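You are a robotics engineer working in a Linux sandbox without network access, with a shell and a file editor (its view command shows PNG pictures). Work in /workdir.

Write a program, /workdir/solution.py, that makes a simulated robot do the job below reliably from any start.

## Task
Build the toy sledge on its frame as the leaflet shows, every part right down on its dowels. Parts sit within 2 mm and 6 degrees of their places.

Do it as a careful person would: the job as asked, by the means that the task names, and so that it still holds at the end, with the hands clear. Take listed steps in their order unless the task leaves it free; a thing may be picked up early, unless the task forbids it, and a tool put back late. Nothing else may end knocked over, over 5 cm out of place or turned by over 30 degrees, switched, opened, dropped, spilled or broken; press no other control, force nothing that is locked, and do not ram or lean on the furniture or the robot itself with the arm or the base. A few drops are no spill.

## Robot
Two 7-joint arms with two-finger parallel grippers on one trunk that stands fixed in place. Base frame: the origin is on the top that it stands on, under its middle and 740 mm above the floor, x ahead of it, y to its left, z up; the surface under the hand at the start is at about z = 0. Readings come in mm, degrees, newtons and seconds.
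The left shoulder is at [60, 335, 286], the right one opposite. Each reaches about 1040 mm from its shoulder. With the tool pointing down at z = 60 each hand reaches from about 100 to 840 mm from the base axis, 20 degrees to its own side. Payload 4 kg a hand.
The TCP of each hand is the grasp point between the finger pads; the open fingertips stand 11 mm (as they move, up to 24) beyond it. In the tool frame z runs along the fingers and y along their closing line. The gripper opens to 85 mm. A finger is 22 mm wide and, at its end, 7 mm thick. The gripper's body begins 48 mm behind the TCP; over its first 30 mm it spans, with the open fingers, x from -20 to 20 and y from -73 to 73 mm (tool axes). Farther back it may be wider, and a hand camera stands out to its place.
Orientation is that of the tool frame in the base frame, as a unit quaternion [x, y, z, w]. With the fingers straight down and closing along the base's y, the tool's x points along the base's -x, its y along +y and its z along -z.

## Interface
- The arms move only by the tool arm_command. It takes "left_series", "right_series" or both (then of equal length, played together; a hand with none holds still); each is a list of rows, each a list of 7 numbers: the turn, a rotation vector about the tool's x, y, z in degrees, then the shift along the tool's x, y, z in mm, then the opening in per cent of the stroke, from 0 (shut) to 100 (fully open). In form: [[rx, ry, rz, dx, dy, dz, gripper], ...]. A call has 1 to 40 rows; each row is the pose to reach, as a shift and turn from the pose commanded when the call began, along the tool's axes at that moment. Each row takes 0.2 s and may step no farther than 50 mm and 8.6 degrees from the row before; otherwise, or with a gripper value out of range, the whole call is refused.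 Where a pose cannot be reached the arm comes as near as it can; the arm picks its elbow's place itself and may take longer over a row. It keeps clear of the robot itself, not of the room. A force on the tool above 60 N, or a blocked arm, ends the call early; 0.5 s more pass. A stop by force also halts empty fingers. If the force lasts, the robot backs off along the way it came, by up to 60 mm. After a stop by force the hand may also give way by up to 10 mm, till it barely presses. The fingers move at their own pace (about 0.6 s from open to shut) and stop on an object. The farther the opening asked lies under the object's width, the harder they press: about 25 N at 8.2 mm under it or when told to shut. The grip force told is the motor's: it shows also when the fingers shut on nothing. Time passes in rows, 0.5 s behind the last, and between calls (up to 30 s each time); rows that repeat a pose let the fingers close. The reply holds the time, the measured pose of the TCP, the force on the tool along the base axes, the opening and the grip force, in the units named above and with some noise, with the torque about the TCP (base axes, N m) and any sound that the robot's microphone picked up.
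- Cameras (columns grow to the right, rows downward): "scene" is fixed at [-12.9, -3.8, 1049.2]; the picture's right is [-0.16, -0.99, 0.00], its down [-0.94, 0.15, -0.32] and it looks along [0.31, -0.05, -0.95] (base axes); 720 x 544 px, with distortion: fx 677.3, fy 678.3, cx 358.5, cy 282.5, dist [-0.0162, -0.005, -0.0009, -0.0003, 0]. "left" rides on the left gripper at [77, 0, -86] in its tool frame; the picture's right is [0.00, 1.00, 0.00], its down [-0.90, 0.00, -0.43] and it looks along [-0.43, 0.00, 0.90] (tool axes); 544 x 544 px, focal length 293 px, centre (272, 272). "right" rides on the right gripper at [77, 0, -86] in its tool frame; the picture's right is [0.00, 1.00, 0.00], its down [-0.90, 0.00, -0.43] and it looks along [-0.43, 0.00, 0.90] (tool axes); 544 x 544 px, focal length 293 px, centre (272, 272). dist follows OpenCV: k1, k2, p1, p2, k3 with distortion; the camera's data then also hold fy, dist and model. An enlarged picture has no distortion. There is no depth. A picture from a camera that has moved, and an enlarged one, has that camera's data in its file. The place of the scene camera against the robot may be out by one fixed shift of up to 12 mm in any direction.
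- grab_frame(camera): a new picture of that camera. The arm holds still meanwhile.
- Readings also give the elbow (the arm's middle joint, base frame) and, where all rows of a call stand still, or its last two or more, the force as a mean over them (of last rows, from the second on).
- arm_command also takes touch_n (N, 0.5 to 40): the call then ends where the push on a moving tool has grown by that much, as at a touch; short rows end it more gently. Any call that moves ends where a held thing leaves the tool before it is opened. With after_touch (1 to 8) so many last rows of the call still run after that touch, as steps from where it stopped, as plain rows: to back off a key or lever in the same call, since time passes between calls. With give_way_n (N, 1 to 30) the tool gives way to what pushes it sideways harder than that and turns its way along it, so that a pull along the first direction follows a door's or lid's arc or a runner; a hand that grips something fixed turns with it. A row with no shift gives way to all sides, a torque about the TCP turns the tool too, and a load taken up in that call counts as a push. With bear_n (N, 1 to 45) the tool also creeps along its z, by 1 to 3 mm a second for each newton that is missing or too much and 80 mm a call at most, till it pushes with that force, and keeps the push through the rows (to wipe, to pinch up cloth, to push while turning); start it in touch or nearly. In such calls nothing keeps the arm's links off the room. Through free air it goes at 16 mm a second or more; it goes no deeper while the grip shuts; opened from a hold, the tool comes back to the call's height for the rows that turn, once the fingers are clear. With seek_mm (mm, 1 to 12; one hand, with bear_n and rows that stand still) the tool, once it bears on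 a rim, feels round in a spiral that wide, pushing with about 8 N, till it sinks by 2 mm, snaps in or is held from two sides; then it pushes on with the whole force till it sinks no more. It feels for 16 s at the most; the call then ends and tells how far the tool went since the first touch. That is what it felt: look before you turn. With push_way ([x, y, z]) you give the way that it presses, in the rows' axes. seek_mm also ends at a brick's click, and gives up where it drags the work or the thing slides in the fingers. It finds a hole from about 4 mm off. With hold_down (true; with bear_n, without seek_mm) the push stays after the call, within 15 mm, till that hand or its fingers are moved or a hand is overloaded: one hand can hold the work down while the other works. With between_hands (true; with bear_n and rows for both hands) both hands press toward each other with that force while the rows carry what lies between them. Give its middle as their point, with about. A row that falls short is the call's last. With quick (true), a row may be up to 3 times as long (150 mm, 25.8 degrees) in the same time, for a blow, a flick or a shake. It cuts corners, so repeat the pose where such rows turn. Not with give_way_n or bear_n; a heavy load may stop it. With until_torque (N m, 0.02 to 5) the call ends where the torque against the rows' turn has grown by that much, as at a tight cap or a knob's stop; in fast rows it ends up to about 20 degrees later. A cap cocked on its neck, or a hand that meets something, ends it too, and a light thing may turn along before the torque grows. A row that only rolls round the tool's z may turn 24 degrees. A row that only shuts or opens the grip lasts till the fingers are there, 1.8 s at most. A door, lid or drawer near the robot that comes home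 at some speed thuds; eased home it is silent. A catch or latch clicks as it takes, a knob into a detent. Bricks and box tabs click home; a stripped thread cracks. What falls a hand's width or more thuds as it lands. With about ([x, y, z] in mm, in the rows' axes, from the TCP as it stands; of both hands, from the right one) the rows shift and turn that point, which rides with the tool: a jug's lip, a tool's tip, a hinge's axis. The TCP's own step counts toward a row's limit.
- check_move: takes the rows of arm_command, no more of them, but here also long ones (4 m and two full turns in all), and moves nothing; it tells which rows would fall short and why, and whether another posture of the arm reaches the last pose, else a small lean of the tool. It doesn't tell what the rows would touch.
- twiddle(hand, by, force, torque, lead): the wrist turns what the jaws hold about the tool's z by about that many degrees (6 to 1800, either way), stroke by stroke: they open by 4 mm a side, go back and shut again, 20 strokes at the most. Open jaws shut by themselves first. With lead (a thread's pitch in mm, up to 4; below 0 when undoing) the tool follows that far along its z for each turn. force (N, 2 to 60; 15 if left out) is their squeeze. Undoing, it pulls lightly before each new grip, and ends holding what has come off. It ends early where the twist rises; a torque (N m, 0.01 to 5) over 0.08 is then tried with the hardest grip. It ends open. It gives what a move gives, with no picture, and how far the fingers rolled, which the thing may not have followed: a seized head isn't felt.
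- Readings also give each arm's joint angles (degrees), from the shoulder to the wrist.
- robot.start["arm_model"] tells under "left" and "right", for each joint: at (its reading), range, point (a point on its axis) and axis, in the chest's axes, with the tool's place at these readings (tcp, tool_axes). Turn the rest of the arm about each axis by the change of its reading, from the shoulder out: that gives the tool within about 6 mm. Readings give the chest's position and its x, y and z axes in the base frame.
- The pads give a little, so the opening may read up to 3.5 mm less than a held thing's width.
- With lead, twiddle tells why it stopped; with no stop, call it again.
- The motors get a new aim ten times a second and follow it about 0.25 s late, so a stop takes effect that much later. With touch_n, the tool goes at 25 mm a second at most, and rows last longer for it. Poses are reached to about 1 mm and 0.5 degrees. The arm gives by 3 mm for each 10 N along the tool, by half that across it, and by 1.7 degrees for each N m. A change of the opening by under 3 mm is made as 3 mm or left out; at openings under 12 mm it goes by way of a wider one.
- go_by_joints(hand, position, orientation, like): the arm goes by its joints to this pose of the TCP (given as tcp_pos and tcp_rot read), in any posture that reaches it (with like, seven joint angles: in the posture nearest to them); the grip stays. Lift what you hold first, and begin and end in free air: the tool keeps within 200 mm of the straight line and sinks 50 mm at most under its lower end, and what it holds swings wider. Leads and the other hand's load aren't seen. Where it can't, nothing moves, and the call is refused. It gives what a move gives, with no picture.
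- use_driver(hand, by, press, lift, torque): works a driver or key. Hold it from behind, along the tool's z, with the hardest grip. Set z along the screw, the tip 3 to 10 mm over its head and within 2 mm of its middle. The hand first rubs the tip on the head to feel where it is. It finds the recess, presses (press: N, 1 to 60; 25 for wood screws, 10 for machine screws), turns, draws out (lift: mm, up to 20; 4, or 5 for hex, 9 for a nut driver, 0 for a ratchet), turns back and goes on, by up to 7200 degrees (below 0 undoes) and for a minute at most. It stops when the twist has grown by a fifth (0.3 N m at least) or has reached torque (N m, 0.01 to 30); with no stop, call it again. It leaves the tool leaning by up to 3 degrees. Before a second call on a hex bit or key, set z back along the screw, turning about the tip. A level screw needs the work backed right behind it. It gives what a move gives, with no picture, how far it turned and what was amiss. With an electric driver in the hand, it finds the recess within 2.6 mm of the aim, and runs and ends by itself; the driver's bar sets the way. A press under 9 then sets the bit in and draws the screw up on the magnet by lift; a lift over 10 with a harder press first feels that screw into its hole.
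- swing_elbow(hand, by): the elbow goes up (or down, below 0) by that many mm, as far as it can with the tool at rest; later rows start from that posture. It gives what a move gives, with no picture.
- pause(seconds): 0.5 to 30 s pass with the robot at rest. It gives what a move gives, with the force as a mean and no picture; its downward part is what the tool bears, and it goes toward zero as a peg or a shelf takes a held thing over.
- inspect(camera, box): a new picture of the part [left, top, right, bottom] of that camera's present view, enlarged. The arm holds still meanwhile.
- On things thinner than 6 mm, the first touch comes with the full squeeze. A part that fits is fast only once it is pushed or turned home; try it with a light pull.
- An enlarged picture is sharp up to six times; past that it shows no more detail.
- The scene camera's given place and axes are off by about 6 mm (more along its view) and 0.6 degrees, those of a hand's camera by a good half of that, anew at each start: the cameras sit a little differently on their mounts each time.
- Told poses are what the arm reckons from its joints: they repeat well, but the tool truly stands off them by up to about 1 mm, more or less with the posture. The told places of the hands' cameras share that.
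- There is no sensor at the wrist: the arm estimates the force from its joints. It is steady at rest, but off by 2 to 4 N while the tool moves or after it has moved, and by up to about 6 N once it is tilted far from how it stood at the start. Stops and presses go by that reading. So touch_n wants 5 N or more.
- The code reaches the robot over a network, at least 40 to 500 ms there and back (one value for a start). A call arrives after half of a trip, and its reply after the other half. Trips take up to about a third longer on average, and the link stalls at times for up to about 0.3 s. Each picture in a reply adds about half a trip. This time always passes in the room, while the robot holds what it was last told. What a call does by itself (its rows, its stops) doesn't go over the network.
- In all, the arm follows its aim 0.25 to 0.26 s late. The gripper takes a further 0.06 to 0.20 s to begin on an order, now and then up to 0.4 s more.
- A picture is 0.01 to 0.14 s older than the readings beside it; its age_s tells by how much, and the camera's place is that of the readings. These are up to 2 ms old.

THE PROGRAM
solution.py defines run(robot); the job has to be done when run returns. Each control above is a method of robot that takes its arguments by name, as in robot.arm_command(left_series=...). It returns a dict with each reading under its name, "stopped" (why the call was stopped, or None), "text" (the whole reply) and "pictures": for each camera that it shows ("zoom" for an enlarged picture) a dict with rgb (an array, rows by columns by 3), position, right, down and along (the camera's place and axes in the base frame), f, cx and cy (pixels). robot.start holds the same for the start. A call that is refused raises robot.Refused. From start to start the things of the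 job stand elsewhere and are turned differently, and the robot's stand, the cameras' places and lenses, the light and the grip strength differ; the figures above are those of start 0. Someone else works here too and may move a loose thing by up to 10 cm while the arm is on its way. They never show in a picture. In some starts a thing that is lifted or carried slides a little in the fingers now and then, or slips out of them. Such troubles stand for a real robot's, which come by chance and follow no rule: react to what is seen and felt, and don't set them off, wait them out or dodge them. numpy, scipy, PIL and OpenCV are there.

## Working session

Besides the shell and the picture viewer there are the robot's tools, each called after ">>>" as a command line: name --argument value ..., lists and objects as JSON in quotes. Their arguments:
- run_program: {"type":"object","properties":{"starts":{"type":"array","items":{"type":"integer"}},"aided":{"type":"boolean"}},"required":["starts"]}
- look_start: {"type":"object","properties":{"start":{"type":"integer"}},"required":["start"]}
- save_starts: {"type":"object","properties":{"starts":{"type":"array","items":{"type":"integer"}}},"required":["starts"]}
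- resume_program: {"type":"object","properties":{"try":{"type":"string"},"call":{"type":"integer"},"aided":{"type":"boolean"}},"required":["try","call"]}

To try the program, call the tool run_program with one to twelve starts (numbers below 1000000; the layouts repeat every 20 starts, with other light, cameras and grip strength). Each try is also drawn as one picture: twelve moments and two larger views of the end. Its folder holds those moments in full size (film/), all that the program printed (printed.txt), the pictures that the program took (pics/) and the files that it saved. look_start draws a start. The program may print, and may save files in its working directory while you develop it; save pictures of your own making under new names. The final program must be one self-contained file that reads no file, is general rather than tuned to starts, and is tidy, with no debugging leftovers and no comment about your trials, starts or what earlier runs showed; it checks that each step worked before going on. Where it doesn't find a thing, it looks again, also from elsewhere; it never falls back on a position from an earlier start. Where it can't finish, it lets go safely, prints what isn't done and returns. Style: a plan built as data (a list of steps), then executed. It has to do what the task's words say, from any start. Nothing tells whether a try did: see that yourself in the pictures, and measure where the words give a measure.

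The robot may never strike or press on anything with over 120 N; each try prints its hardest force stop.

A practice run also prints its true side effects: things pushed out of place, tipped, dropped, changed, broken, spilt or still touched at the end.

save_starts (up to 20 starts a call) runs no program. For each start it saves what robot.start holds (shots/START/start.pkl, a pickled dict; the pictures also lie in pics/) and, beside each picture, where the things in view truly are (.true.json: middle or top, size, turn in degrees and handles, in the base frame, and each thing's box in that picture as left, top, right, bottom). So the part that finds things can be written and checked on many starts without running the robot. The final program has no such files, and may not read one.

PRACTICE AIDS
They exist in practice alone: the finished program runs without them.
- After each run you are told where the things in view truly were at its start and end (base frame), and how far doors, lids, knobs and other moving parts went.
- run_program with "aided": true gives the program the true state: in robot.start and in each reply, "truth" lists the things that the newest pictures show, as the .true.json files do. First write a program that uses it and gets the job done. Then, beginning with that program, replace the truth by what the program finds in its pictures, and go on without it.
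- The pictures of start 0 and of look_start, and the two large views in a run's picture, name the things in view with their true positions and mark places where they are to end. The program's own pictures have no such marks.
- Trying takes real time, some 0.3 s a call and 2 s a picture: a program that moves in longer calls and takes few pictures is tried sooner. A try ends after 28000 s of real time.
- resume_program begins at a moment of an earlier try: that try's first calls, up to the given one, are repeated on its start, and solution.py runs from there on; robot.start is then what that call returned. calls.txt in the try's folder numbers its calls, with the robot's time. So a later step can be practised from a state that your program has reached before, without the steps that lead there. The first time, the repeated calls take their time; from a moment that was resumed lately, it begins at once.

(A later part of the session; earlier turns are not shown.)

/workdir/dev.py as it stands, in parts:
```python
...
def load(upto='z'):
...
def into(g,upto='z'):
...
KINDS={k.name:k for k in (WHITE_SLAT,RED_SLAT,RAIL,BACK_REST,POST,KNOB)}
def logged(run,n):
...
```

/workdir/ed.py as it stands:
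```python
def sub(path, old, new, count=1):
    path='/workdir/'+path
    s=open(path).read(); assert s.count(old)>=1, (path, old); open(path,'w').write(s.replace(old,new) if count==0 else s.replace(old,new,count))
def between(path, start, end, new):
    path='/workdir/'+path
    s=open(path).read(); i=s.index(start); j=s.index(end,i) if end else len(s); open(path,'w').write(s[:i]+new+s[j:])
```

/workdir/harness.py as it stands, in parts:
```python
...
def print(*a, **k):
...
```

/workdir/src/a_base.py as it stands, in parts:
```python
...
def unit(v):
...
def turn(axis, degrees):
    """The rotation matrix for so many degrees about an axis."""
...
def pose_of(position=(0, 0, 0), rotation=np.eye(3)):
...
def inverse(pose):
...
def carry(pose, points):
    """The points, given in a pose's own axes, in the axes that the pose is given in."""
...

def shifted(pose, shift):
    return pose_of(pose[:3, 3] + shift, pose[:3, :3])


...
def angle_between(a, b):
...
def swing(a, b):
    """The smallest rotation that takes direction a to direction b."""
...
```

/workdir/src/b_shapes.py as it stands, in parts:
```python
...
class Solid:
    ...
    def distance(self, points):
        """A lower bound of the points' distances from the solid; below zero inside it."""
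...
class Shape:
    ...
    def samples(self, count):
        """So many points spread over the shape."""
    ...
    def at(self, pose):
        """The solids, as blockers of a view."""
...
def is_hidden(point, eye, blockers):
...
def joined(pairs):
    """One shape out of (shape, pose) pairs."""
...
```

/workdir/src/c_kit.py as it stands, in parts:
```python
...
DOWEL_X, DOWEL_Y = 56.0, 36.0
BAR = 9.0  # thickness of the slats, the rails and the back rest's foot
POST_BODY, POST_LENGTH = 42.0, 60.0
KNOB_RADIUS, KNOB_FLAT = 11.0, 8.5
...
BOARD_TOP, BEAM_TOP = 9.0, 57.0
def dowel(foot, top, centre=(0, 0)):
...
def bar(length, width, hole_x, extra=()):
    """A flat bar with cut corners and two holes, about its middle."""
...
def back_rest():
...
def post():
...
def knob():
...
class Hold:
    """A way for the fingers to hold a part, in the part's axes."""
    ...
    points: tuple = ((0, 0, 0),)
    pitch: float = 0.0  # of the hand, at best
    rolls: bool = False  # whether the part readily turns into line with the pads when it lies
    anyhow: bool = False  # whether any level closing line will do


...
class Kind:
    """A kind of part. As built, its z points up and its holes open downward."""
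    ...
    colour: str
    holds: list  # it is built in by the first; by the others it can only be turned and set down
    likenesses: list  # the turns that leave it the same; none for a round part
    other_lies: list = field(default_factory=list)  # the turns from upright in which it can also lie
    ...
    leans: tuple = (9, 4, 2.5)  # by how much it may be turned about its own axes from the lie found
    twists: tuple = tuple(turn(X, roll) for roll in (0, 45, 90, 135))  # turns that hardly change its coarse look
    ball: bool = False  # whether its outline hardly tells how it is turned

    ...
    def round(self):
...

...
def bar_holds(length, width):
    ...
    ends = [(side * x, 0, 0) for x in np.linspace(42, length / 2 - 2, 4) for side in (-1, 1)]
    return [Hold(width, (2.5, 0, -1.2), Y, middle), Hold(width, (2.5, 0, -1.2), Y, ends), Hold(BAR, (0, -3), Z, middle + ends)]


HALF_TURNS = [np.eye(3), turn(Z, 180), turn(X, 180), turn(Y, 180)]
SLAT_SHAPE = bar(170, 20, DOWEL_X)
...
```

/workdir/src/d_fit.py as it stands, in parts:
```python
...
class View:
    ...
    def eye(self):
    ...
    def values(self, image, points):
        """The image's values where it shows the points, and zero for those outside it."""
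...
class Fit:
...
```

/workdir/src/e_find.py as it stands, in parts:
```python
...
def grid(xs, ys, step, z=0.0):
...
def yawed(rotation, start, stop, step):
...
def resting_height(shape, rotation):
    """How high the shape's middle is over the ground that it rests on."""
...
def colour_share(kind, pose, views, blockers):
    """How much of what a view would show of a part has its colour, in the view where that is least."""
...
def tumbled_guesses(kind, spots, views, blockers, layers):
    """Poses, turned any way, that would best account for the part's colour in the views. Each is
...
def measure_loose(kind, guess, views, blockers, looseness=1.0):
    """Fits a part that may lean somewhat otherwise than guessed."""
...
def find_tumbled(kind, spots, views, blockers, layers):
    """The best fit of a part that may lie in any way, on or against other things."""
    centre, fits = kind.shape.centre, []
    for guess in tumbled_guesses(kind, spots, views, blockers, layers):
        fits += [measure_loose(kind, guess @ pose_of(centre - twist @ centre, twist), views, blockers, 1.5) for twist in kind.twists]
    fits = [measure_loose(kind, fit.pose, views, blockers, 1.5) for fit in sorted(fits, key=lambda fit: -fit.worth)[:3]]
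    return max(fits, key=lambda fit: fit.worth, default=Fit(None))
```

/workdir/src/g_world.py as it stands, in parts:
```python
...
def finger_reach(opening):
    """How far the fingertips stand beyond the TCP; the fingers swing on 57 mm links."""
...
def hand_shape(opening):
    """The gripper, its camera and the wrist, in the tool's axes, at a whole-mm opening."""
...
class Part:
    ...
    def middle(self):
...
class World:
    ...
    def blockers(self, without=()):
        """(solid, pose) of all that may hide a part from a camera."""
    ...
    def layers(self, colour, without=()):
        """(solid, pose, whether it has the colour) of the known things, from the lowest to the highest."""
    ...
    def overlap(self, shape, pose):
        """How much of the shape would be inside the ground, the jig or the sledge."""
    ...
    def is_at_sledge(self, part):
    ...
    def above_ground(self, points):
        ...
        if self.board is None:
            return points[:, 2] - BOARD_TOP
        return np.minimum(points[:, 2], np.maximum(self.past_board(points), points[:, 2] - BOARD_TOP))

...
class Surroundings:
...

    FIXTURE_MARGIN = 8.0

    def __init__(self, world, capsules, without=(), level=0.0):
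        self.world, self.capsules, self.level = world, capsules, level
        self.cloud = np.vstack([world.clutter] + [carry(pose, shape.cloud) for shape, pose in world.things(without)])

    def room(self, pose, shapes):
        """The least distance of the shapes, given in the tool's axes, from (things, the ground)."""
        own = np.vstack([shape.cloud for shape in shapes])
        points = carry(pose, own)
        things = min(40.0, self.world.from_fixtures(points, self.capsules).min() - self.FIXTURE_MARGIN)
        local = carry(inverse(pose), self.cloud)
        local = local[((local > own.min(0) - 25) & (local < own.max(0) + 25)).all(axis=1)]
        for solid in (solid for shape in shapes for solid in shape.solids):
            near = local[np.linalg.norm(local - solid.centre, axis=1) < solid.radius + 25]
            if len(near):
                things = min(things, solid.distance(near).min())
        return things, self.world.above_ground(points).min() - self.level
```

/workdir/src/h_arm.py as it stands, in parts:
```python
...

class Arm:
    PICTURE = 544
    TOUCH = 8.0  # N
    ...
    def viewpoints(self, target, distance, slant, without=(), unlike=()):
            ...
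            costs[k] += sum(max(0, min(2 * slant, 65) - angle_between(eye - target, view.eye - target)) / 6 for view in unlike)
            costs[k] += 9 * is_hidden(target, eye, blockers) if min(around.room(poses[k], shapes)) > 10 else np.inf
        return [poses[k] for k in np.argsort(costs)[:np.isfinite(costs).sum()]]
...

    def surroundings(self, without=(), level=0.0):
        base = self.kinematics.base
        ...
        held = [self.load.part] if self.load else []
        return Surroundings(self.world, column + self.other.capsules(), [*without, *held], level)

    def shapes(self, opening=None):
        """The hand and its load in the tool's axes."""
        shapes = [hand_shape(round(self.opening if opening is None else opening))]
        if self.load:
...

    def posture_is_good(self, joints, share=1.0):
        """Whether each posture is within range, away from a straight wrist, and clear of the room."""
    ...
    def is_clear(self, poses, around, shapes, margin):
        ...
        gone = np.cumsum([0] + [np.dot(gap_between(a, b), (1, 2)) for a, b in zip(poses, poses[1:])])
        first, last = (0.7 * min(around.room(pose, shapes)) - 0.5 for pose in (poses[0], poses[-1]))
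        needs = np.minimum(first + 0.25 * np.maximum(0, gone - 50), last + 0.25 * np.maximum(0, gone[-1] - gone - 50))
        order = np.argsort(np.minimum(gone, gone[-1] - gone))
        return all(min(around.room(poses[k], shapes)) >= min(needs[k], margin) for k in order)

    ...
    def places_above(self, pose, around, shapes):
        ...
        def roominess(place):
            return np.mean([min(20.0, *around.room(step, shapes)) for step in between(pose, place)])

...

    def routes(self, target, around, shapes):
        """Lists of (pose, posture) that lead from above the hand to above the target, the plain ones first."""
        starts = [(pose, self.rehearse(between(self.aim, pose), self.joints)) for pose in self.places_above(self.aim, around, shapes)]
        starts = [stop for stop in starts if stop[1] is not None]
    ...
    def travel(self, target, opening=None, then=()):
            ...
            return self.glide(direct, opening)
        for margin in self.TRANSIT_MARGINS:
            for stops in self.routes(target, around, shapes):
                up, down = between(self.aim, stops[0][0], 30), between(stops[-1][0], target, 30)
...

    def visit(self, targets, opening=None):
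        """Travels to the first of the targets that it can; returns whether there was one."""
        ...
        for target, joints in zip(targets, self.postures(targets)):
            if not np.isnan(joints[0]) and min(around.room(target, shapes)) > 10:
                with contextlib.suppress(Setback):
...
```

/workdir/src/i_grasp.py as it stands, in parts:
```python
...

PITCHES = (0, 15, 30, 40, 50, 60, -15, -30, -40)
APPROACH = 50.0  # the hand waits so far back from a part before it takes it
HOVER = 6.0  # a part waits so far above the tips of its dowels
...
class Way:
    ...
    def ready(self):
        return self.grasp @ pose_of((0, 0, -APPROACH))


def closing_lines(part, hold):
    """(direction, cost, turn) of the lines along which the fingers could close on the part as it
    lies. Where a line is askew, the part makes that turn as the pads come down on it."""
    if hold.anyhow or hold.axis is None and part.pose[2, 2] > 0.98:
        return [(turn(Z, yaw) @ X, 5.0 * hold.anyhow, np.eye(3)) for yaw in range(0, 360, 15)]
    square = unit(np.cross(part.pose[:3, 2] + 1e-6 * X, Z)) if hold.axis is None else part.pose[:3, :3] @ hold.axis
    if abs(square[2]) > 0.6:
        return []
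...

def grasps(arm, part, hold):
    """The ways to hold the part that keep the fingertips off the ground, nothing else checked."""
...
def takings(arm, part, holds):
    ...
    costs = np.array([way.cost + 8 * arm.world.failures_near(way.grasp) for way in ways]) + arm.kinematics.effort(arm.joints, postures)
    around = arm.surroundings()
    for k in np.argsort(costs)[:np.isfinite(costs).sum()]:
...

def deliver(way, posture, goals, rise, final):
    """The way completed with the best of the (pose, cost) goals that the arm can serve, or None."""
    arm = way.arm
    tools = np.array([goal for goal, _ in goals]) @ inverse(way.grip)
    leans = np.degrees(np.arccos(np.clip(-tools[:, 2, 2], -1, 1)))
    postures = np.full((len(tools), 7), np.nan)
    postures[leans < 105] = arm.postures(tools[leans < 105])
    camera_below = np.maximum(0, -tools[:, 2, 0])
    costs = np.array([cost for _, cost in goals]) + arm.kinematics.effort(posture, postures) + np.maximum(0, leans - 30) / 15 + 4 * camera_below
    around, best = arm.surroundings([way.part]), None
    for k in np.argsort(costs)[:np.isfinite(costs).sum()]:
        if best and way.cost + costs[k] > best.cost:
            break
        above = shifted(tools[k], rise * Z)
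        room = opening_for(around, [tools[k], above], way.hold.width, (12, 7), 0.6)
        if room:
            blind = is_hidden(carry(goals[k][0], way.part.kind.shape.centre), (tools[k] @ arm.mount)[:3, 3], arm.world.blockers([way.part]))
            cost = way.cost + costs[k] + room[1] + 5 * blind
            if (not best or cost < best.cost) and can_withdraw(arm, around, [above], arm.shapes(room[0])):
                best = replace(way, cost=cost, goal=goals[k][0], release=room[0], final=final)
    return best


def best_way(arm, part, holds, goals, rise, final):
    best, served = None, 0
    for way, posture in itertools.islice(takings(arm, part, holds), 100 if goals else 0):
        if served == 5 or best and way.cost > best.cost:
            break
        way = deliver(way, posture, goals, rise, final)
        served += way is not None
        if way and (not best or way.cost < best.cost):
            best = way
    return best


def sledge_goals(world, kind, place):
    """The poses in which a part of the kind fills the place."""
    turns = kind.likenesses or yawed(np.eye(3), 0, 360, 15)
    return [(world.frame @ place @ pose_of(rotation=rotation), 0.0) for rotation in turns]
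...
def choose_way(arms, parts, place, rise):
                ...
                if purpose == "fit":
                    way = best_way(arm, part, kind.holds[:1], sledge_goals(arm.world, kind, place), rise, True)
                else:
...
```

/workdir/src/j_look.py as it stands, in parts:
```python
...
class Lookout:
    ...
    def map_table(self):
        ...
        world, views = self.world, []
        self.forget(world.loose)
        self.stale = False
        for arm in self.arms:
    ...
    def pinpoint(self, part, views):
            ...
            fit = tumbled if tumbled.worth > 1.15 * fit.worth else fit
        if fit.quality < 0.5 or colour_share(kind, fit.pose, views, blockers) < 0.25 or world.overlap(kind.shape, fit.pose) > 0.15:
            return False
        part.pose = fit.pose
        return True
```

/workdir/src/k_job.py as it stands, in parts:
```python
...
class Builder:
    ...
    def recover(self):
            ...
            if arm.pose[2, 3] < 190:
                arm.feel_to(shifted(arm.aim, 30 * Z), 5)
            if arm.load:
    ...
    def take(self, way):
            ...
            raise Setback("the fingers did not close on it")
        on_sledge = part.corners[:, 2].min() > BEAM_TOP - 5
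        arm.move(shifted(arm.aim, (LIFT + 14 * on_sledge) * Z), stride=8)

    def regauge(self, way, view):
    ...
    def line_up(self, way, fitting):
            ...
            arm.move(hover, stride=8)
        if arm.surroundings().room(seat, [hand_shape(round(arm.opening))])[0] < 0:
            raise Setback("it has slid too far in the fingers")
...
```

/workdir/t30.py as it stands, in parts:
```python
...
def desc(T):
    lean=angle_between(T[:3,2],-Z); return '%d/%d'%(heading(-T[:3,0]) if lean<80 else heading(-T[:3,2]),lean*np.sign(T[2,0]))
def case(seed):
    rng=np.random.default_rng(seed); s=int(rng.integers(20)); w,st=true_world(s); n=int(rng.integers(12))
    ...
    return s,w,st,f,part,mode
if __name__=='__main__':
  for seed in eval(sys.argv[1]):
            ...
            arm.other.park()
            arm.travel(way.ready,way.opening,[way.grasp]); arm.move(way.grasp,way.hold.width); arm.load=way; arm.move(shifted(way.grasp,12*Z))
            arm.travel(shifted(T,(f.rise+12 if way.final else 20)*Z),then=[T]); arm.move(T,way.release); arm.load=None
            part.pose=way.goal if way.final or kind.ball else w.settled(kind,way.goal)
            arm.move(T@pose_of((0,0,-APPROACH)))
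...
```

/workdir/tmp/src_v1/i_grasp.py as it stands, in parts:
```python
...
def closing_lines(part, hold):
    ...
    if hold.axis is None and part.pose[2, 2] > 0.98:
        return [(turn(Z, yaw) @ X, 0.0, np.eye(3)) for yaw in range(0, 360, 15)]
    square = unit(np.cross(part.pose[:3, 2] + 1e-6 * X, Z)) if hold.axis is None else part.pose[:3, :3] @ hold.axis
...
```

```bash
cd /workdir; python3 -c "import numpy,scipy,cv2;print(numpy.__version__,scipy.__version__,cv2.__version__)"; cp -r src tmp/src_v15; cat > /tmp/e7.py <<'EOF'
import sys; sys.path.insert(0,'/workdir')
from ed import *
# ---- base
sub('src/a_base.py','''def shifted(pose, shift):''','''def turn_about(point, rotation):
    """The pose that turns things about a point."""
    return pose_of(point - rotation @ point, rotation)


def shifted(pose, shift):''')
# ---- kit
sub('src/c_kit.py','''    pitch: float = 0.0  # of the hand, at best
''','''    fits: bool = False  # whether the part can be built in by it, not only turned and set down
    cost: float = 0.0
    pitch: float = 0.0  # of the hand, at best
''')
sub('src/c_kit.py','''    holds: list  # it is built in by the first; by the others it can only be turned and set down
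''','''    holds: list  # the best first
''')
sub('src/c_kit.py','''    twists: tuple = tuple(turn(X, roll) for roll in (0, 45, 90, 135))  # turns that hardly change its coarse look
''','''    twists: tuple = (np.eye(4),)  # the moves that hardly change its coarse look
''')
sub('src/c_kit.py','''    return [Hold(width, (2.5, 0, -1.2), Y, middle), Hold''','''    return [Hold(width, (2.5, 0, -1.2), Y, middle, fits=True), Hold''')
between('src/c_kit.py','HALF_TURNS = ',None,'''def rolls_about(point):
    return tuple(turn_about(np.array(point), turn(X, roll)) for roll in (0, 45, 90, 135))


HALF_TURNS = [np.eye(3), turn(Z, 180), turn(X, 180), turn(Y, 180)]
WHITE_SLAT = Kind("white slat", bar(170, 20, DOWEL_X), "white", bar_holds(170, 20), HALF_TURNS, [turn(X, 90)], twists=rolls_about((0, 0, 0)))
RED_SLAT = replace(WHITE_SLAT, name="red slat", colour="red")
RAIL = replace(WHITE_SLAT, name="side rail", shape=bar(140, 15, DOWEL_X), colour="green", holds=bar_holds(140, 15), least=0.2, sure=0.35)
BACK_REST = Kind("back rest", back_rest(), "red",
                 [Hold(15, (2.5, 0, -1.2), Y, [(x, 0, 0) for x in (0, 12, -12)], fits=True),
                  Hold(15, (2.5, 0, -1.2), Y, [(x, 0, 0) for x in (28, -28, 42, -42)]),
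                  Hold(52, (5, 3.5, 2.5), X, [(0, 0, 14)], fits=True, cost=3), Hold(6, (6, 2), Y, [(0, 0, 26)]),
                  Hold(BAR, (3, 0), Z, [(x, 0, 0) for x in (40, -40)])],
                 HALF_TURNS[:2], [turn(X, 98)], rightings=(1, 0.8, 0), twists=rolls_about((0, 0, 16)))
POST = Kind("post", post(), "turned wood",
            [Hold(14.4, (9, 5.5, 3.5), None, [(0, 0, 27)], fits=True, pitch=15, rolls=True),
             Hold(15, (9, 5.5, 3.5, 2), None, [(0, 0, z) for z in (40, 12, 2)], pitch=15, rolls=True),
             Hold(POST_LENGTH, (5.5, 3.5), Z, [(0, 0, 30)])],
            [], [turn(Y, 90.7)], rightings=(1, 0), least=0.1, sure=0.24, leans=(4, 4, 0.1),
            twists=(np.eye(4), *(turn_about(z * Z, turn(X, 180)) for z in (22, 26.5))))
KNOB = Kind("knob", knob(), "gold",
            [Hold(2 * KNOB_RADIUS, (5.5, 3.5, 2), fits=True, pitch=15), Hold(2 * KNOB_RADIUS, (5.5, 3.5, 2), cost=5, pitch=15, anyhow=True)],
            [], rightings=(1, 0.85, 0.7, 0.55, 0.4), leans=(0.1, 0.1, 0.1), ball=True)
''')
# ---- find
sub('src/e_find.py','''    centre, fits = kind.shape.centre, []
    for guess in tumbled_guesses(kind, spots, views, blockers, layers):
        fits += [measure_loose(kind, guess @ pose_of(centre - twist @ centre, twist), views, blockers, 1.5) for twist in kind.twists]
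    fits = [measure_loose(kind, fit.pose, views, blockers, 1.5) for fit in sorted(fits, key=lambda fit: -fit.worth)[:3]]
    return max(fits, key=lambda fit: fit.worth, default=Fit(None))
''','''    def fitted(guesses):
        fits = [measure_loose(kind, guess @ twist, views, blockers, 1.5) for guess in guesses for twist in kind.twists]
        return sorted(fits, key=lambda fit: -fit.worth)

    fits = fitted(tumbled_guesses(kind, spots, views, blockers, layers))
    return next(iter(fitted(fit.pose for fit in fits[:2])), Fit(None))
''')
# ---- world
between('src/g_world.py','    FIXTURE_MARGIN = 8.0',None,'''    FIXTURE_MARGIN = 8.0

    def __init__(self, world, capsules, without=()):
        self.world, self.capsules = world, capsules
        self.cloud = np.vstack([world.clutter] + [carry(pose, shape.cloud) for shape, pose in world.things(without)])

    def from_things(self, poses, solids, most=27.0):
        """For each of some poses near each other, how far the things are from the solids, which are given in its axes."""
        corners = np.vstack([solid.points for solid in solids])
        low, high = corners.min(0) - most, corners.max(0) + most
        reach = np.linalg.norm(np.maximum(-low, high)) + np.linalg.norm(np.ptp(poses[:, :3, 3], axis=0))
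        cloud = self.cloud[np.linalg.norm(self.cloud - poses[0, :3, 3], axis=1) < reach]
        least = np.full(len(poses), most)
        for first in range(0, len(poses), 100):
            local = (cloud - poses[first:first + 100, None, :3, 3]) @ poses[first:first + 100, :3, :3]
            which, index = np.nonzero(((local > low) & (local < high)).all(axis=2))
            local = local[which, index]
            for solid in solids:
                near = np.linalg.norm(local - solid.centre, axis=1) < solid.radius + most
                np.minimum.at(least, first + which[near], solid.distance(local[near]))
        return least

    def from_ground(self, poses, points):
        """For each pose, how high the lowest of the points, given in its axes, is over the ground."""
        return self.world.above_ground(points @ poses[:, :3, :3].transpose(0, 2, 1) + poses[:, None, :3, 3]).min(axis=1)

    def rooms(self, poses, shapes):
        """For each pose, the least distance of the shapes, given in its axes, from the things and from the ground."""
        poses, own = np.array(poses), np.vstack([shape.cloud for shape in shapes])
        fixtures = [self.world.from_fixtures(carry(pose, own), self.capsules).min() - self.FIXTURE_MARGIN for pose in poses]
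        things = self.from_things(poses, [solid for shape in shapes for solid in shape.solids])
        return np.c_[np.minimum(things, fixtures), self.from_ground(poses, own)]

    def room(self, pose, shapes):
        return self.rooms([pose], shapes).min()

''')
sub('src/g_world.py','''            return points[:, 2] - BOARD_TOP
        return np.minimum(points[:, 2], np.maximum(self.past_board(points), points[:, 2] - BOARD_TOP))''','''            return points[..., 2] - BOARD_TOP
        return np.minimum(points[..., 2], np.maximum(self.past_board(points), points[..., 2] - BOARD_TOP))''')
# ---- arm
p='src/h_arm.py'
sub(p,'min(around.room(poses[k], shapes)) > 10','around.room(poses[k], shapes) > 10')
sub(p,'def surroundings(self, without=(), level=0.0):','def surroundings(self, without=()):')
sub(p,'[*without, *held], level)','[*without, *held])')
between(p,'        shapes = [hand_shape(round(self.opening if opening','    def posture_is_good','''        load = [joined([(self.load.part.kind.shape, self.load.grip)])] if self.load else []
        return [hand_shape(round(self.opening if opening is None else opening))] + load

''')
sub(p,'0.7 * min(around.room(pose, shapes)) - 0.5','0.7 * around.room(pose, shapes) - 0.5')
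sub(p,'all(min(around.room(poses[k], shapes)) >= min','all(around.room(poses[k], shapes) >= min')
sub(p,'np.mean([min(20.0, *around.room(step, shapes)) for step in between(pose, place)])','np.minimum(20.0, around.rooms(between(pose, place), shapes).min(axis=1)).mean()')
sub(p,'min(around.room(target, shapes)) > 10','around.room(target, shapes) > 10')
sub(p,'''class Arm:
''','''def lifted(tool, rise, around, shapes):
    """The tool's pose so much higher, or as much as there is room for. A load that sits on dowels is free to leave them."""
    poses = [tool] + between(tool, shifted(tool, rise * Z), 3.0)
    rooms = np.hstack([around.rooms(poses, [shape]) for shape in shapes])
    blocked = ((rooms < np.minimum(rooms[0], 1.5) - 0.7) & (rooms[0] > -2)).any(axis=1)
    return poses[blocked.argmax() - 1]


def way_out(tool, around, shapes):
    """Poses a few mm apart that lead from the tool's to one from which it can simply be drawn back;
    None if it is hemmed in. Each step is the one that leaves the most room."""
    def rooms(poses):
        return np.hstack([around.rooms(poses, [shape]) for shape in shapes])

    slopes = (0, 0.3, -0.3, 0.7, -0.7, 2, -2)
    steps = 5.0 * np.vstack([unit([(x, y, -1) for x in slopes for y in slopes]) @ tool[:3, :3].T, Z])
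    path, least = [tool], np.minimum(rooms([tool])[0], 1.5) - 0.7
    while len(path) < 25:
        ahead = rooms(between(path[-1], drawn_back(path[-1], 60), 8.0))
        if (ahead > least).all() and ahead[-1].min() > 12:
            return path
        spare = rooms([shifted(path[-1], step) for step in steps]) - least
        best = np.argmax(np.log(np.clip(spare, 1e-9, 20)).sum(axis=1) + steps @ (0.05 * Z - 0.15 * tool[:3, 2]))
        if spare[best].min() <= 0:
            return None
        path.append(shifted(path[-1], steps[best]))
    return None


class Arm:
''')
sub(p,'''    def routes(self, target, around, shapes):
        """Lists of (pose, posture) that lead from above the hand to above the target, the plain ones first."""
''','''    def routes(self, target, around, shapes):
        """Lists of (pose, posture) that lead from above the hand to above the target, the plain ones first."""
''')
between(p,'''        for margin in self.TRANSIT_MARGINS:
            for stops in''','    def visit(','''        leaving, arriving = (way_out(pose, around, shapes) or [pose] for pose in (self.aim, target))
        if len(leaving) > 1:
            self.glide(leaving[1:])
        onward = arriving[-2::-1] + onward
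        self.cross(arriving[-1], onward, opening, around, shapes)
        if len(arriving) > 1:
            self.glide(arriving[-2::-1])

    def cross(self, target, onward, opening, around, shapes):
        """Goes up, over everything and down to the target."""
        for margin in self.TRANSIT_MARGINS:
            for stops in self.routes(target, around, shapes):
                up, down = between(self.aim, stops[0][0], 30), between(stops[-1][0], target, 30)
                rows = up + [pose for leg in zip(stops, stops[1:]) for pose in self.way_between(*leg)] + down
                if not self.is_clear([self.aim] + rows, around, shapes, margin):
                    continue
                posture = self.rehearse(rows + onward, self.joints)
                if posture is not None and abs(posture[2]) < 65:
                    return self.glide(rows, opening)
                if self.rehearse(down + onward, stops[-1][1]) is not None:
                    self.glide(up, opening)
                    for stop in stops[1:]:
                        self.by_joints(*stop)
                    return self.glide(down)
        raise Setback(f"the {self.name} arm found no clear way")

    def raised(self, rise):
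        """The aim so much higher, or as much as there is room for."""
        return lifted(self.aim, rise, self.surroundings(), self.shapes())

''')
# ---- grasp
p='src/i_grasp.py'
sub(p,'PITCHES = (0, 15, 30, 40, 50, 60, -15, -30, -40)\n','''PITCHES = (0, 15, 30, 40, 50, 60, 68, 75, -15, -30, -40)
ASIDES = np.array([0, 2.5, -2.5, 4.5, -4.5, 6.5, -6.5, 8, -8])  # how far from the pads' middle a part may be held
''')
sub(p,'return [(turn(Z, yaw) @ X, 5.0 * hold.anyhow, np.eye(3))','return [(turn(Z, yaw) @ X, 0.0, np.eye(3))')
sub(p,'if abs(square[2]) > 0.6:','if abs(square[2]) > 0.78:')
between(p,'def grasps(','def deliver(','''def grasps(arm, part, hold, around):
    """The ways to hold the part that leave room for the fingers, nothing else checked."""
    choices, tools = [], []
    for (line, extra, settling), pitch in itertools.product(closing_lines(part, hold), PITCHES):
        down = unit(line[2] * line - Z)
        axes = np.c_[np.cross(line, down), line, down] @ turn(Y, pitch)
        for point, depth in itertools.product(hold.points, hold.depths):
            held = carry(part.pose, point)
            cost = (hold.cost + extra + abs(pitch - hold.pitch) / 15 + (hold.depths[0] - depth) / 2 + 2 * (depth < 0)
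                    + np.linalg.norm(np.subtract(point, part.kind.holds[0].points[0])) / 6)
            choices.append((turn_about(held, settling) @ part.pose, cost))
            tools.append(pose_of(held - (finger_reach(hold.width) - depth) * axes[:, 2], axes))
    tools = np.reshape(tools, (-1, 1, 4, 4)) @ np.array([pose_of(aside * X) for aside in ASIDES])
    narrow, wide = (hand_shape(round(hold.width + margin)).solids[:6] for margin in (4.5, 12))
    rooms = np.zeros(tools.shape[:2])
    for column in range(len(ASIDES)):
        rows = np.flatnonzero(rooms.max(axis=1) < 3)
        rows = rows[around.from_ground(tools[rows, column], np.vstack([solid.points for solid in narrow])) > 1.7]
        if len(rows):
            rooms[rows, column] = np.maximum(*(around.from_things(tools[rows, column], fingers, 3.0) for fingers in (narrow, wide)))
    best = np.argmax(rooms - np.abs(ASIDES) / 9, axis=1)
    return [Way(arm, part, hold, inverse(row[k]) @ settled, row[k], cost + abs(ASIDES[k]) / 9 + 2 * (abs(ASIDES[k]) > 7))
            for (settled, cost), row, room, k in zip(choices, tools, rooms, best) if room[k] > 1.0]


def opening_for(around, poses, width, margins, least):
    """The widest opening that has room at the poses, else the one with the most, and what its
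    tightness costs; None if even that has less than the least."""
    most, best = least, None
    for margin in margins:
        things, ground = around.rooms(poses, [hand_shape(round(width + margin))]).min(axis=0)
        if things > most and ground > 0.8:
            most, best = things, (width + margin, (margins[0] - margin) / 6 + max(0, 7 - things) / 3)
        if most > 3:
            break
    return best


def can_withdraw(arm, around, tool, shapes):
    """Whether the hand can be brought from a pose into the open."""
    path = way_out(tool, around, shapes)
    return path is not None and np.isfinite(arm.postures([tool, path[-1], drawn_back(path[-1], 60)])).all()


def takings(arm, part, holds):
    """The ways in which the arm can take the part, with their postures, the cheapest first."""
    around, around_load = arm.surroundings(), arm.surroundings([part])
    ways = [way for hold in holds for way in grasps(arm, part, hold, around)]
    if not ways:
        return
    postures = arm.postures([way.grasp for way in ways])
    costs = np.array([way.cost + 8 * arm.world.failures_near(way.grasp) for way in ways]) + arm.kinematics.effort(arm.joints, postures)
    for k in np.argsort(costs)[:np.isfinite(costs).sum()]:
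        way = ways[k]
        poses = [way.grasp @ pose_of((0, 0, -back)) for back in np.linspace(0, APPROACH, 5)]
        room = opening_for(around, poses, way.hold.width, (18, 12, 7, 4.5), 1.0)
        if room:
            yield replace(way, opening=room[0], cost=costs[k] + room[1]), postures[k]


def can_take(way):
    """Whether the hand gets to where it waits, and away again with the part."""
    arm, around = way.arm, way.arm.surroundings([way.part])
    loaded = [hand_shape(round(way.hold.width)), joined([(way.part.kind.shape, way.grip)])]
    return (can_withdraw(arm, arm.surroundings(), way.ready, [hand_shape(round(way.opening))])
            and can_withdraw(arm, around, lifted(way.grasp, way.lift, around, loaded), loaded))


''')
sub(p,'around, around_load = arm.surroundings(), arm.surroundings([part])','around = arm.surroundings()')
sub(p,'''        return self.grasp @ pose_of((0, 0, -APPROACH))
''','''        return self.grasp @ pose_of((0, 0, -APPROACH))

    @property
    def lift(self):
        """How far the part goes straight up once it is taken; on the sledge, clear of any dowel."""
        return LIFT + 14 * (self.part.corners[:, 2].min() > BEAM_TOP - 5)
''')
between(p,'def deliver(','def sledge_goals(','''def deliver(way, posture, goals, rise, final):
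    """The way completed with the best of the (pose, cost) goals that the arm can serve, or None."""
    arm, around = way.arm, way.arm.surroundings([way.part])
    tools = np.array([goal for goal, _ in goals]) @ inverse(way.grip)
    leans = np.degrees(np.arccos(np.clip(-tools[:, 2, 2], -1, 1)))
    sound = (leans < 105) & (around.from_ground(tools, hand_shape(round(way.hold.width + 7)).corners) > 0.8)
    postures = np.full((len(tools), 7), np.nan)
    postures[sound] = arm.postures(tools[sound])
    camera_below = np.maximum(0, -tools[:, 2, 0])
    costs = np.array([cost for _, cost in goals]) + arm.kinematics.effort(posture, postures) + np.maximum(0, leans - 30) / 15 + 4 * camera_below
    best = None
    for k in np.argsort(costs)[:np.isfinite(costs).sum()]:
        if best and way.cost + costs[k] > best.cost:
            break
        above = shifted(tools[k], rise * Z)
        room = opening_for(around, [tools[k], above], way.hold.width, (12, 7), 0.6)
        if room:
            blind = is_hidden(carry(goals[k][0], way.part.kind.shape.centre), (tools[k] @ arm.mount)[:3, 3], arm.world.blockers([way.part]))
            cost = way.cost + costs[k] + room[1] + 5 * blind
            if (not best or cost < best.cost) and can_withdraw(arm, around, above, [hand_shape(round(room[0]))]):
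                best = replace(way, cost=cost, goal=goals[k][0], release=room[0], final=final)
    return best


def best_way(arm, part, holds, goals, rise, final):
    best, served = None, 0
    for way, posture in itertools.islice(takings(arm, part, holds), 150 if goals else 0):
        if served == 5 or best and way.cost > best.cost:
            break
        way = deliver(way, posture, goals, rise, final)
        if way and best and way.cost > best.cost:
            served += 1
        elif way and can_take(way):
            best, served = way, served + 1
    return best


''')
sub(p,'way = best_way(arm, part, kind.holds[:1], sledge_goals','way = best_way(arm, part, [hold for hold in kind.holds if hold.fits], sledge_goals')
# ---- job
p='src/k_job.py'
sub(p,'arm.feel_to(shifted(arm.aim, 30 * Z), 5)','arm.feel_to(arm.raised(30), 5)')
sub(p,'''        on_sledge = part.corners[:, 2].min() > BEAM_TOP - 5
        arm.move(shifted(arm.aim, (LIFT + 14 * on_sledge) * Z), stride=8)
''','''        arm.move(arm.raised(way.lift), stride=8)
''')
sub(p,'arm.surroundings().room(seat, [hand_shape(round(arm.opening))])[0] < 0','arm.surroundings().room(seat, [hand_shape(round(arm.opening))]) < 0')
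p='src/j_look.py'
sub(p,'''        self.forget(world.loose)
        self.stale = False''','''        self.forget([part for part in world.loose if not world.is_at_sledge(part)])
        self.stale = False''')
sub(p,'''        if fit.quality < 0.5 or colour_share(kind, fit.pose, views, blockers) < 0.25 or world.overlap(kind.shape, fit.pose) > 0.15:
            return False
''','''        if fit.quality < 0.5 or fit.seen < 2.5 * kind.shape.radius:
            return False
        if colour_share(kind, fit.pose, views, blockers) < 0.25 or world.overlap(kind.shape, fit.pose) > 0.15:
            return False
''')
EOF
python3 /tmp/e7.py && ./build.sh dev && grep -n "around.room\|\.room(" src/*.py | cut -c1-150; python3 t28.py 015_start32 post 484,-72,16 90,91;  python3 t28.py 013_start1 post 379,20,96 63,64 63,64,67
```

```text
2.3.5 1.16.1 4.12.0
2408 solution.py
src/h_arm.py:36:    rooms = np.hstack([around.rooms(poses, [shape]) for shape in shapes])
src/h_arm.py:45:        return np.hstack([around.rooms(poses, [shape]) for shape in shapes])
src/h_arm.py:158:            costs[k] += 9 * is_hidden(target, eye, blockers) if around.room(poses[k], shapes) > 10 else np.inf
src/h_arm.py:297:        first, last = (0.7 * around.room(pose, shapes) - 0.5 for pose in (poses[0], poses[-1]))
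src/h_arm.py:300:        return all(around.room(poses[k], shapes) >= min(needs[k], margin) for k in order)
src/h_arm.py:316:            return np.minimum(20.0, around.rooms(between(pose, place), shapes).min(axis=1)).mean()
src/h_arm.py:379:            if not np.isnan(joints[0]) and around.room(target, shapes) > 10:
src/i_grasp.py:82:        things, ground = around.rooms(poses, [hand_shape(round(width + margin))]).min(axis=0)
src/k_job.py:229:        if arm.surroundings().room(seat, [hand_shape(round(arm.opening))]) < 0:
90,91 9.6 s (array([485.36, -85.19,  34.11]), array([ 0.6 , -0.11, -0.79]), np.float32(1.0), np.float64(0.0)) q 0.88 seen 343 merit 336
63,64 8.5 s (array([381.61,  18.69,  89.65]), array([-0.78,  0.47,  0.41]), np.float32(0.7203319), np.float64(0.0)) q 0.29 seen 336 merit 82
63,64,67 11.2 s (array([383.27,  19.32,  98.14]), array([-0.97, -0.04,  0.26]), np.float32(0.34567928), np.float64(0.0)) q 0.26 seen 520 merit 150
```

```bash
cd /workdir; sed -i "s/part.pose=way.goal if way.final or kind.ball else w.settled(kind,way.goal)/part.pose=way.goal if way.final else rest(w,kind,way.goal)/; s/arm.move(shifted(way.grasp,12\*Z))/arm.move(arm.raised(way.lift))/" t30.py; python3 - <<'EOF'
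s=open('/workdir/t30.py').read()
s=s.replace("def case(seed):","""def rest(w,kind,pose):
    tilt=angle_between(pose[:3,2],Z)
    if kind.ball: return w.settled(kind,pose) if tilt<40 else pose
    if kind in (WHITE_SLAT,RED_SLAT,RAIL) and 0.4<abs(pose[2,2]): return w.settled(kind,pose_of(pose[:3,3],swing(pose[:3,2]*np.sign(pose[2,2]),Z)@pose[:3,:3]))
    return w.settled(kind,pose)
def case(seed):""")
open('/workdir/t30.py','w').write(s)
EOF
nohup python3 t30.py "[3,5,34,35,42,45,53,55,59,65,68,69,78,11,27]" > tmp/t30.txt 2>&1 &
cat > t32.py <<'EOF'
import dev,sys; dev.into(globals())
cases=[('013_start1','post',(379,20,96),'63,64'),('013_start1','post',(379,20,96),'63,64,67'),('015_start32','post',(485,-85,34),'90,91'),('015_start33','white slat',(368,25,67),'72,73'),('015_start38','post',(369,-27,16),'74,75'),('015_start39','back rest',(421,319,15),'105,106')]
def mixed(shape,share):
    p=np.random.default_rng(0).uniform(shape.corners.min(0),shape.corners.max(0),(6000,3)); d=shape.depth(p); k=int(64*share)
    return np.vstack([p[d>0.7][:64-k],p[(d>0)&(d<0.7)][:k]])-shape.centre
for share in (0,0.5,0.8):
  for kd in KINDS.values(): kd.shape.__dict__['filling']=mixed(kd.shape,share)
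  for run,k,hint,ns in cases:
    kind=KINDS[k]; hint=np.array(hint,float)
    vs=[logged(run,int(n)) for n in ns.split(',')]; w=vs[-1].world
    w.parts=[p for p in w.parts if not (p.kind is kind and p.place is None and np.linalg.norm(p.middle-hint)<60)]
    spots=np.vstack([w.spots(hint,120,5)+h*Z for h in range(5,135,6)])
    g=list(tumbled_guesses(kind,spots,vs,w.blockers(),w.layers(kind.colour)))
    print(share,k,ns,[('%.0f'%np.linalg.norm(carry(p,kind.shape.centre)-hint),'%.0f'%angle_between(p[:3,2],Z)) for p in g],flush=True)
EOF
python3 t32.py
```

```text
0 post 63,64 [('19', '108'), ('19', '108'), ('19', '106'), ('20', '106')]
0 post 63,64,67 [('18', '91'), ('18', '84'), ('18', '103'), ('18', '99')]
0 post 90,91 [('13', '43'), ('13', '41'), ('15', '58'), ('37', '68')]
0 white slat 72,73 [('10', '169'), ('11', '165'), ('6', '166'), ('14', '165')]
0 post 74,75 [('2', '91'), ('3', '92'), ('2', '91'), ('3', '91')]
0 back rest 105,106 [('2', '103'), ('2', '103'), ('2', '98'), ('2', '100')]
0.5 post 63,64 [('21', '99'), ('21', '97'), ('21', '97'), ('28', '110')]
0.5 post 63,64,67 [('21', '97'), ('20', '95'), ('17', '94'), ('26', '96')]
0.5 post 90,91 [('1', '142'), ('1', '143'), ('1', '142'), ('38', '85')]
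0.5 white slat 72,73 [('12', '7'), ('13', '13'), ('13', '13'), ('9', '15')]
0.5 post 74,75 [('1', '93'), ('1', '91'), ('1', '91'), ('2', '90')]
0.5 back rest 105,106 [('1', '99'), ('1', '96'), ('1', '96'), ('2', '96')]
0.8 post 63,64 [('9', '86'), ('17', '64'), ('9', '86'), ('16', '63')]
0.8 post 63,64,67 [('27', '90'), ('5', '114'), ('5', '114'), ('26', '84')]
0.8 post 90,91 [('9', '133'), ('8', '134'), ('9', '134'), ('37', '116')]
0.8 white slat 72,73 [('6', '8'), ('10', '9'), ('11', '6'), ('14', '4')]
0.8 post 74,75 [('2', '90'), ('2', '91'), ('1', '92'), ('1', '90')]
0.8 back rest 105,106 [('2', '102'), ('1', '99'), ('2', '102'), ('1', '102')]
```

```bash
cd /workdir; python3 - <<'EOF'
from ed import *
between('src/b_shapes.py','        """Points scattered through the inside','    def at(','''        """Points inside the shape, from its middle. Half of them are near its surface, so that they cover any silhouette evenly."""
        points = np.random.default_rng(0).uniform(self.corners.min(0), self.corners.max(0), (3000, 3))
        depths = self.depth(points)
        return np.vstack([points[depths > 0.7][:32], points[(depths > 0) & (depths < 0.7)][:32]]) - self.centre

''')
EOF
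sleep 420; cat tmp/t30.txt
```

```text
FAIL 3 L16 dropped red slat [238. 140.] loc[-113. -126.] tilt 89 | NONE 0s
ok   5 L13 dropped back rest [413. 219.] loc[-192.   49.] tilt 98 | l21 -66/14>90/-83 9s
ok   34 L1 moved white slat [564. 378.] loc[-301.  150.] tilt 0 | l1 -78/0>-89/0 7s
FAIL 35 L2 dropped post [339. -20.] loc[ 47. -75.] tilt 90 | r12 -179/-14>164/75 | !arm found no clear way 45s
ok   42 L1 dropped back rest [389. 259.] loc[-182.  -25.] tilt 98 | l20 151/0>90/-98 17s
FAIL 45 L18 dropped post [349. -89.] loc[ 66. -65.] tilt 90 | relay l36 -136/29>-106/29 | !arm found no clear way 60s
FAIL 53 L15 dropped white slat [339. 175.] loc[-148.  -25.] tilt 89 | NONE 0s
ok   55 L19 dropped back rest [453. 328.] loc[-151.   39.] tilt 98 | l18 -81/0>90/-98 146s
FAIL 59 L15 moved side rail [ 322. -105.] loc[132. -42.] tilt 0 | r11 170/0>90/0 | !arm found no clear way 15s
FAIL 65 L3 dropped white slat [250. 165.] loc[-138. -114.] tilt 89 | NONE 0s
ok   68 L9 dropped post [ 441. -178.] loc[155.  27.] tilt 90 | l17 -130/-14>-165/75 58s
ok   69 L1 dropped post [339. -63.] loc[140. -75.] tilt 90 | r13 -169/14>-14/-75 27s
ok   78 L14 dropped post [ 277. -184.] loc[111. -87.] tilt 90 | l16 16/-14>-164/75 36s
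ok   11 L2 dropped red slat [458. 301.] loc[-274.   44.] tilt 89 | relay l21 -133/0>136/40 | l7 136/0>90/0 12s
ok   27 L0 dropped side rail [ 361. -277.] loc[254. -53.] tilt 89 | relay l25 -165/0>134/40 | l3 134/0>90/0 16s
```

```bash
cd /workdir; python3 - <<'EOF'
from ed import *
between('src/i_grasp.py','def staging_goals(','def choose_way(','''def staging_goals(arm, part, rightings, drops=(0,)):
    """Poses on free spots of the board, or so many mm over them, with the part turned upright by these shares."""
    world, kind = arm.world, part.kind
    spots = carry(world.board, grid((-380, 381), (-140, 141), 20))
    others = cKDTree(np.vstack([carry(pose, shape.cloud) for shape, pose in world.things([part])])[:, :2])
    free = np.minimum(others.query(spots[:, :2])[0], 25 - world.past_board(spots))
    costs = np.maximum(0, 60 + kind.shape.radius - free) / 15 + np.linalg.norm(spots[:, :2] - (380, 200 * arm.side), axis=1) / 80
    now = part.pose[:3, :3]
    upright = max((now @ likeness for likeness in kind.likenesses or [np.eye(3)]), key=lambda rotation: rotation[2, 2])
    righting = Rotation.from_matrix(swing(upright[:, 2], Z)).as_rotvec()
    goals = []
    for _ in range(3):
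        k = costs.argmin()
        for share, drop in itertools.product(rightings, drops):
            for rotation in yawed(Rotation.from_rotvec(share * righting).as_matrix() @ now, 0, 360, 30):
                middle = spots[k] + Z * (resting_height(kind.shape, rotation) + drop)
                goal = pose_of(middle - rotation @ kind.shape.centre, rotation)
                footprint = carry(goal, kind.shape.samples(30))
                # A part that stays lying is best taken next with its top toward the arm's far side.
                awkward = 0.0 if share else 2 - 2 * rotation[:, 2] @ unit((middle - arm.kinematics.base) * (1, 1, 0))
                if others.query(footprint[:, :2])[0].min() > 18 and world.past_board(footprint).max() < -5:
                    goals.append((goal, costs[k] + 14 * (1 - share) + awkward + 3 * drop))
        costs[np.linalg.norm(spots - spots[k], axis=1) < 70] = np.inf
    return goals


''')
EOF
cat > t33.py <<'EOF'
import sys
src=open('t30.py').read()
exec(src[:src.index("if __name__")])
_cross=Arm.cross
def cross(self,target,onward,opening,around,shapes):
    try: return _cross(self,target,onward,opening,around,shapes)
    except Setback:
        print(' cross fail',self.name,bool(self.load),self.aim[:3,3],desc(self.aim),'->',target[:3,3],desc(target),self.joints.round(),'target posture',self.postures([target]).round())
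        for p in self.places_above(self.aim,around,shapes): print('   up',p[:3,3],self.rehearse(between(self.aim,p),self.joints),self.is_clear([self.aim,p],around,shapes,9),around.room(p,shapes).round())
        for p in self.places_above(target,around,shapes):
            j=self.postures([p])[0]; print('   down',p[:3,3],j.round(),not np.isnan(j[0]) and self.rehearse(between(p,target,30)+onward,j) is not None,self.is_clear([p,target],around,shapes,9),around.room(p,shapes).round())
        for stops in itertools.islice(self.routes(target,around,shapes),0,16,5):
            up, down = between(self.aim, stops[0][0], 30), between(stops[-1][0], target, 30)
            rows = up + [pose for leg in zip(stops, stops[1:]) for pose in self.way_between(*leg)] + down
            print('   ',len(up),len(down),around.rooms(rows,shapes).min(axis=1).round().astype(int))
        raise
Arm.cross=cross
exec(src[src.index("if __name__"):])
EOF
python3 t33.py "[59,35,45,3]"
```

```text
 cross fail right True [ 285.87 -105.36   55.53] 170/0 -> [400.    61.5  170.46] 90/0 [ 44.  28.  -1. 129.   1.  22. -55.] target posture [[  49.   35.    0.   83.    0.   62. -139.]]
   up [ 285.87 -105.36  116.46] [ 43.74  19.2   -1.1  125.76   0.63  35.04 -54.42] False 15.0
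   up [ 285.87 -105.36  156.46] [ 43.58  14.11  -1.24 122.4    0.44  43.49 -54.24] False 27.0
   up [ 285.87 -105.36  211.46] [ 43.45   8.48  -1.32 116.71   0.24  54.81 -54.03] False 27.0
   up [ 285.87 -105.36  316.46] [ 43.46   2.05  -1.2  102.78   0.04  75.17 -53.81] False 27.0
   down [400.    61.5  170.46] [  49.   35.    0.   83.    0.   62. -139.] True True 18.0
   down [400.    61.5  211.46] [  49.   33.    0.   79.    0.   68. -139.] True True 27.0
   down [400.    61.5  316.46] [  49.   29.    0.   66.    0.   85. -139.] True True 27.0
    3 1 [ 2  5 15 16 16  3 -4  0 10  3  2  7 13 18 18]
    6 2 [ 3 11 27 27 27 27 27 27 27 27 27 27 27 27 27 27 27 27 18]
    9 2 [ 4 13 27 27 27 27 27 27 27 27 27 27 27 27 27 27 27 27 27 27 27 18]
    6 5 [ 3 11 27 27 27 27 27 27 27 27 27 27 27 27 27 27 27 27 27 27 27 27 27 27 27 27 18]
FAIL 59 L15 moved side rail [ 322. -105.] loc[132. -42.] tilt 0 | r11 170/0>90/0 | !arm found no clear way 16s
 cross fail right True [328.95 -20.44  56.32] -179/-14 -> [358.69  88.17 120.39] 164/75 [ 26.  44. -23. 101.   7.  49. -50.] target posture [[  89.   62.    0.   95.   72.   82. -157.]]
   up [328.95 -20.44 117.33] [ 25.15  37.46 -25.19  98.2    4.91  57.69 -49.65] False 25.0
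   up [338.88 -20.38 157.33] [ 24.04  34.7  -25.94  94.01   3.92  64.61 -48.8 ] False 27.0
   up [344.29 -20.34 212.33] [ 23.22  31.14 -26.8   88.42   2.59  73.58 -48.4 ] False 27.0
   up [328.95 -20.44 317.33] [ 23.51  24.73 -28.25  78.05  -0.04  89.61 -50.12] False 27.0
   down [356.21  88.84 125.47] [  89.   61.    0.   95.   71.   83. -156.] True True 23.0
   down [336.64  94.08 165.47] [  91.   57.    0.   95.   69.   85. -152.] True True 27.0
   down [309.74 101.29 220.47] [  94.   51.    0.   93.   66.   89. -146.] True True 27.0
   down [258.38 115.05 325.47] [ 100.   42.    0.   86.   63.  100. -134.] True True 27.0
    3 1 [ 3 10 25 18 13 12 11 11  6  0 -2 -7 -4 -6  0  1 10 16 23 18]
    6 1 [ 3 15 27 27 27 27 27 27 27 27 27 23 17 13  5  6  2 10 16 20 17 23 18]
    9 1 [ 5 22 27 27 27 27 27 27 27 27 27 27 27 27 27 27 27 27 27 27 27 27 27 27 23 18]
    9 8 [ 5 22 27 27 27 27 27 27 27 27 27 27 27 27 27 27 27 27 27 24 23 27 27 27 27 27 27 27 27 27 27 18]
FAIL 35 L2 dropped post [339. -20.] loc[ 47. -75.] tilt 90 | r12 -179/-14>164/75 | !arm found no clear way 47s
 cross fail left True [ 323.98 -110.43   54.64] -136/29 -> [336.38 180.82  55.91] -106/29 [  66.   55.  -16.   79.   41.   70. -143.] target posture [[  52.   38.    0.  120.   35.   46. -155.]]
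   up [ 315.01 -118.84  116.91] [  66.48   50.    -17.22   75.96   38.96   77.7  -139.11] False 27.0
   up [ 309.25 -124.24  156.91] [  67.02   47.5   -17.9    72.81   37.74   82.75 -136.75] False 27.0
   up [ 301.33 -131.67  211.91] [  68.08   44.82  -18.51   67.14   36.52   90.19 -133.37] False 26.0
   up [ 323.98 -110.43  316.91] [  65.7    38.66  -18.74   58.79   36.38  101.35 -123.67] False 27.0
   down [332.89 169.29 116.91] [  53.   30.    0.  117.   29.   56. -148.] True True 27.0
   down [330.6  161.73 156.91] [  54.   26.    0.  113.   27.   63. -144.] True True 27.0
   down [327.45 151.34 211.91] [  56.   21.    0.  108.   24.   72. -141.] True True 27.0
   down [321.45 131.5  316.91] [  58.   16.    0.   94.   22.   91. -135.] True True 27.0
    3 3 [ 3 12 27 25 19 -3  1  9 27 27 27 27 20]
    6 3 [ 5 20 27 27 27 26 27 27 24  8  7 24 27 27 27 27 20]
    9 3 [ 2 19 27 27 27 27 27 27 27 27 27 27 27 27 27 27 27 27 27 27 20]
    9 9 [ 2 19 27 27 27 27 27 27 27 27 27 27 27 27 27 27 27 27 27 27 27 27 27 20]
FAIL 45 L18 dropped post [349. -89.] loc[ 66. -65.] tilt 90 | relay l36 -136/29>-106/29 | !arm found no clear way 62s
ok   3 L16 dropped red slat [238. 140.] loc[-113. -126.] tilt 89 | relay l25 -148/0>-148/40 | l9 -148/-14>-89/-14 13s
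```

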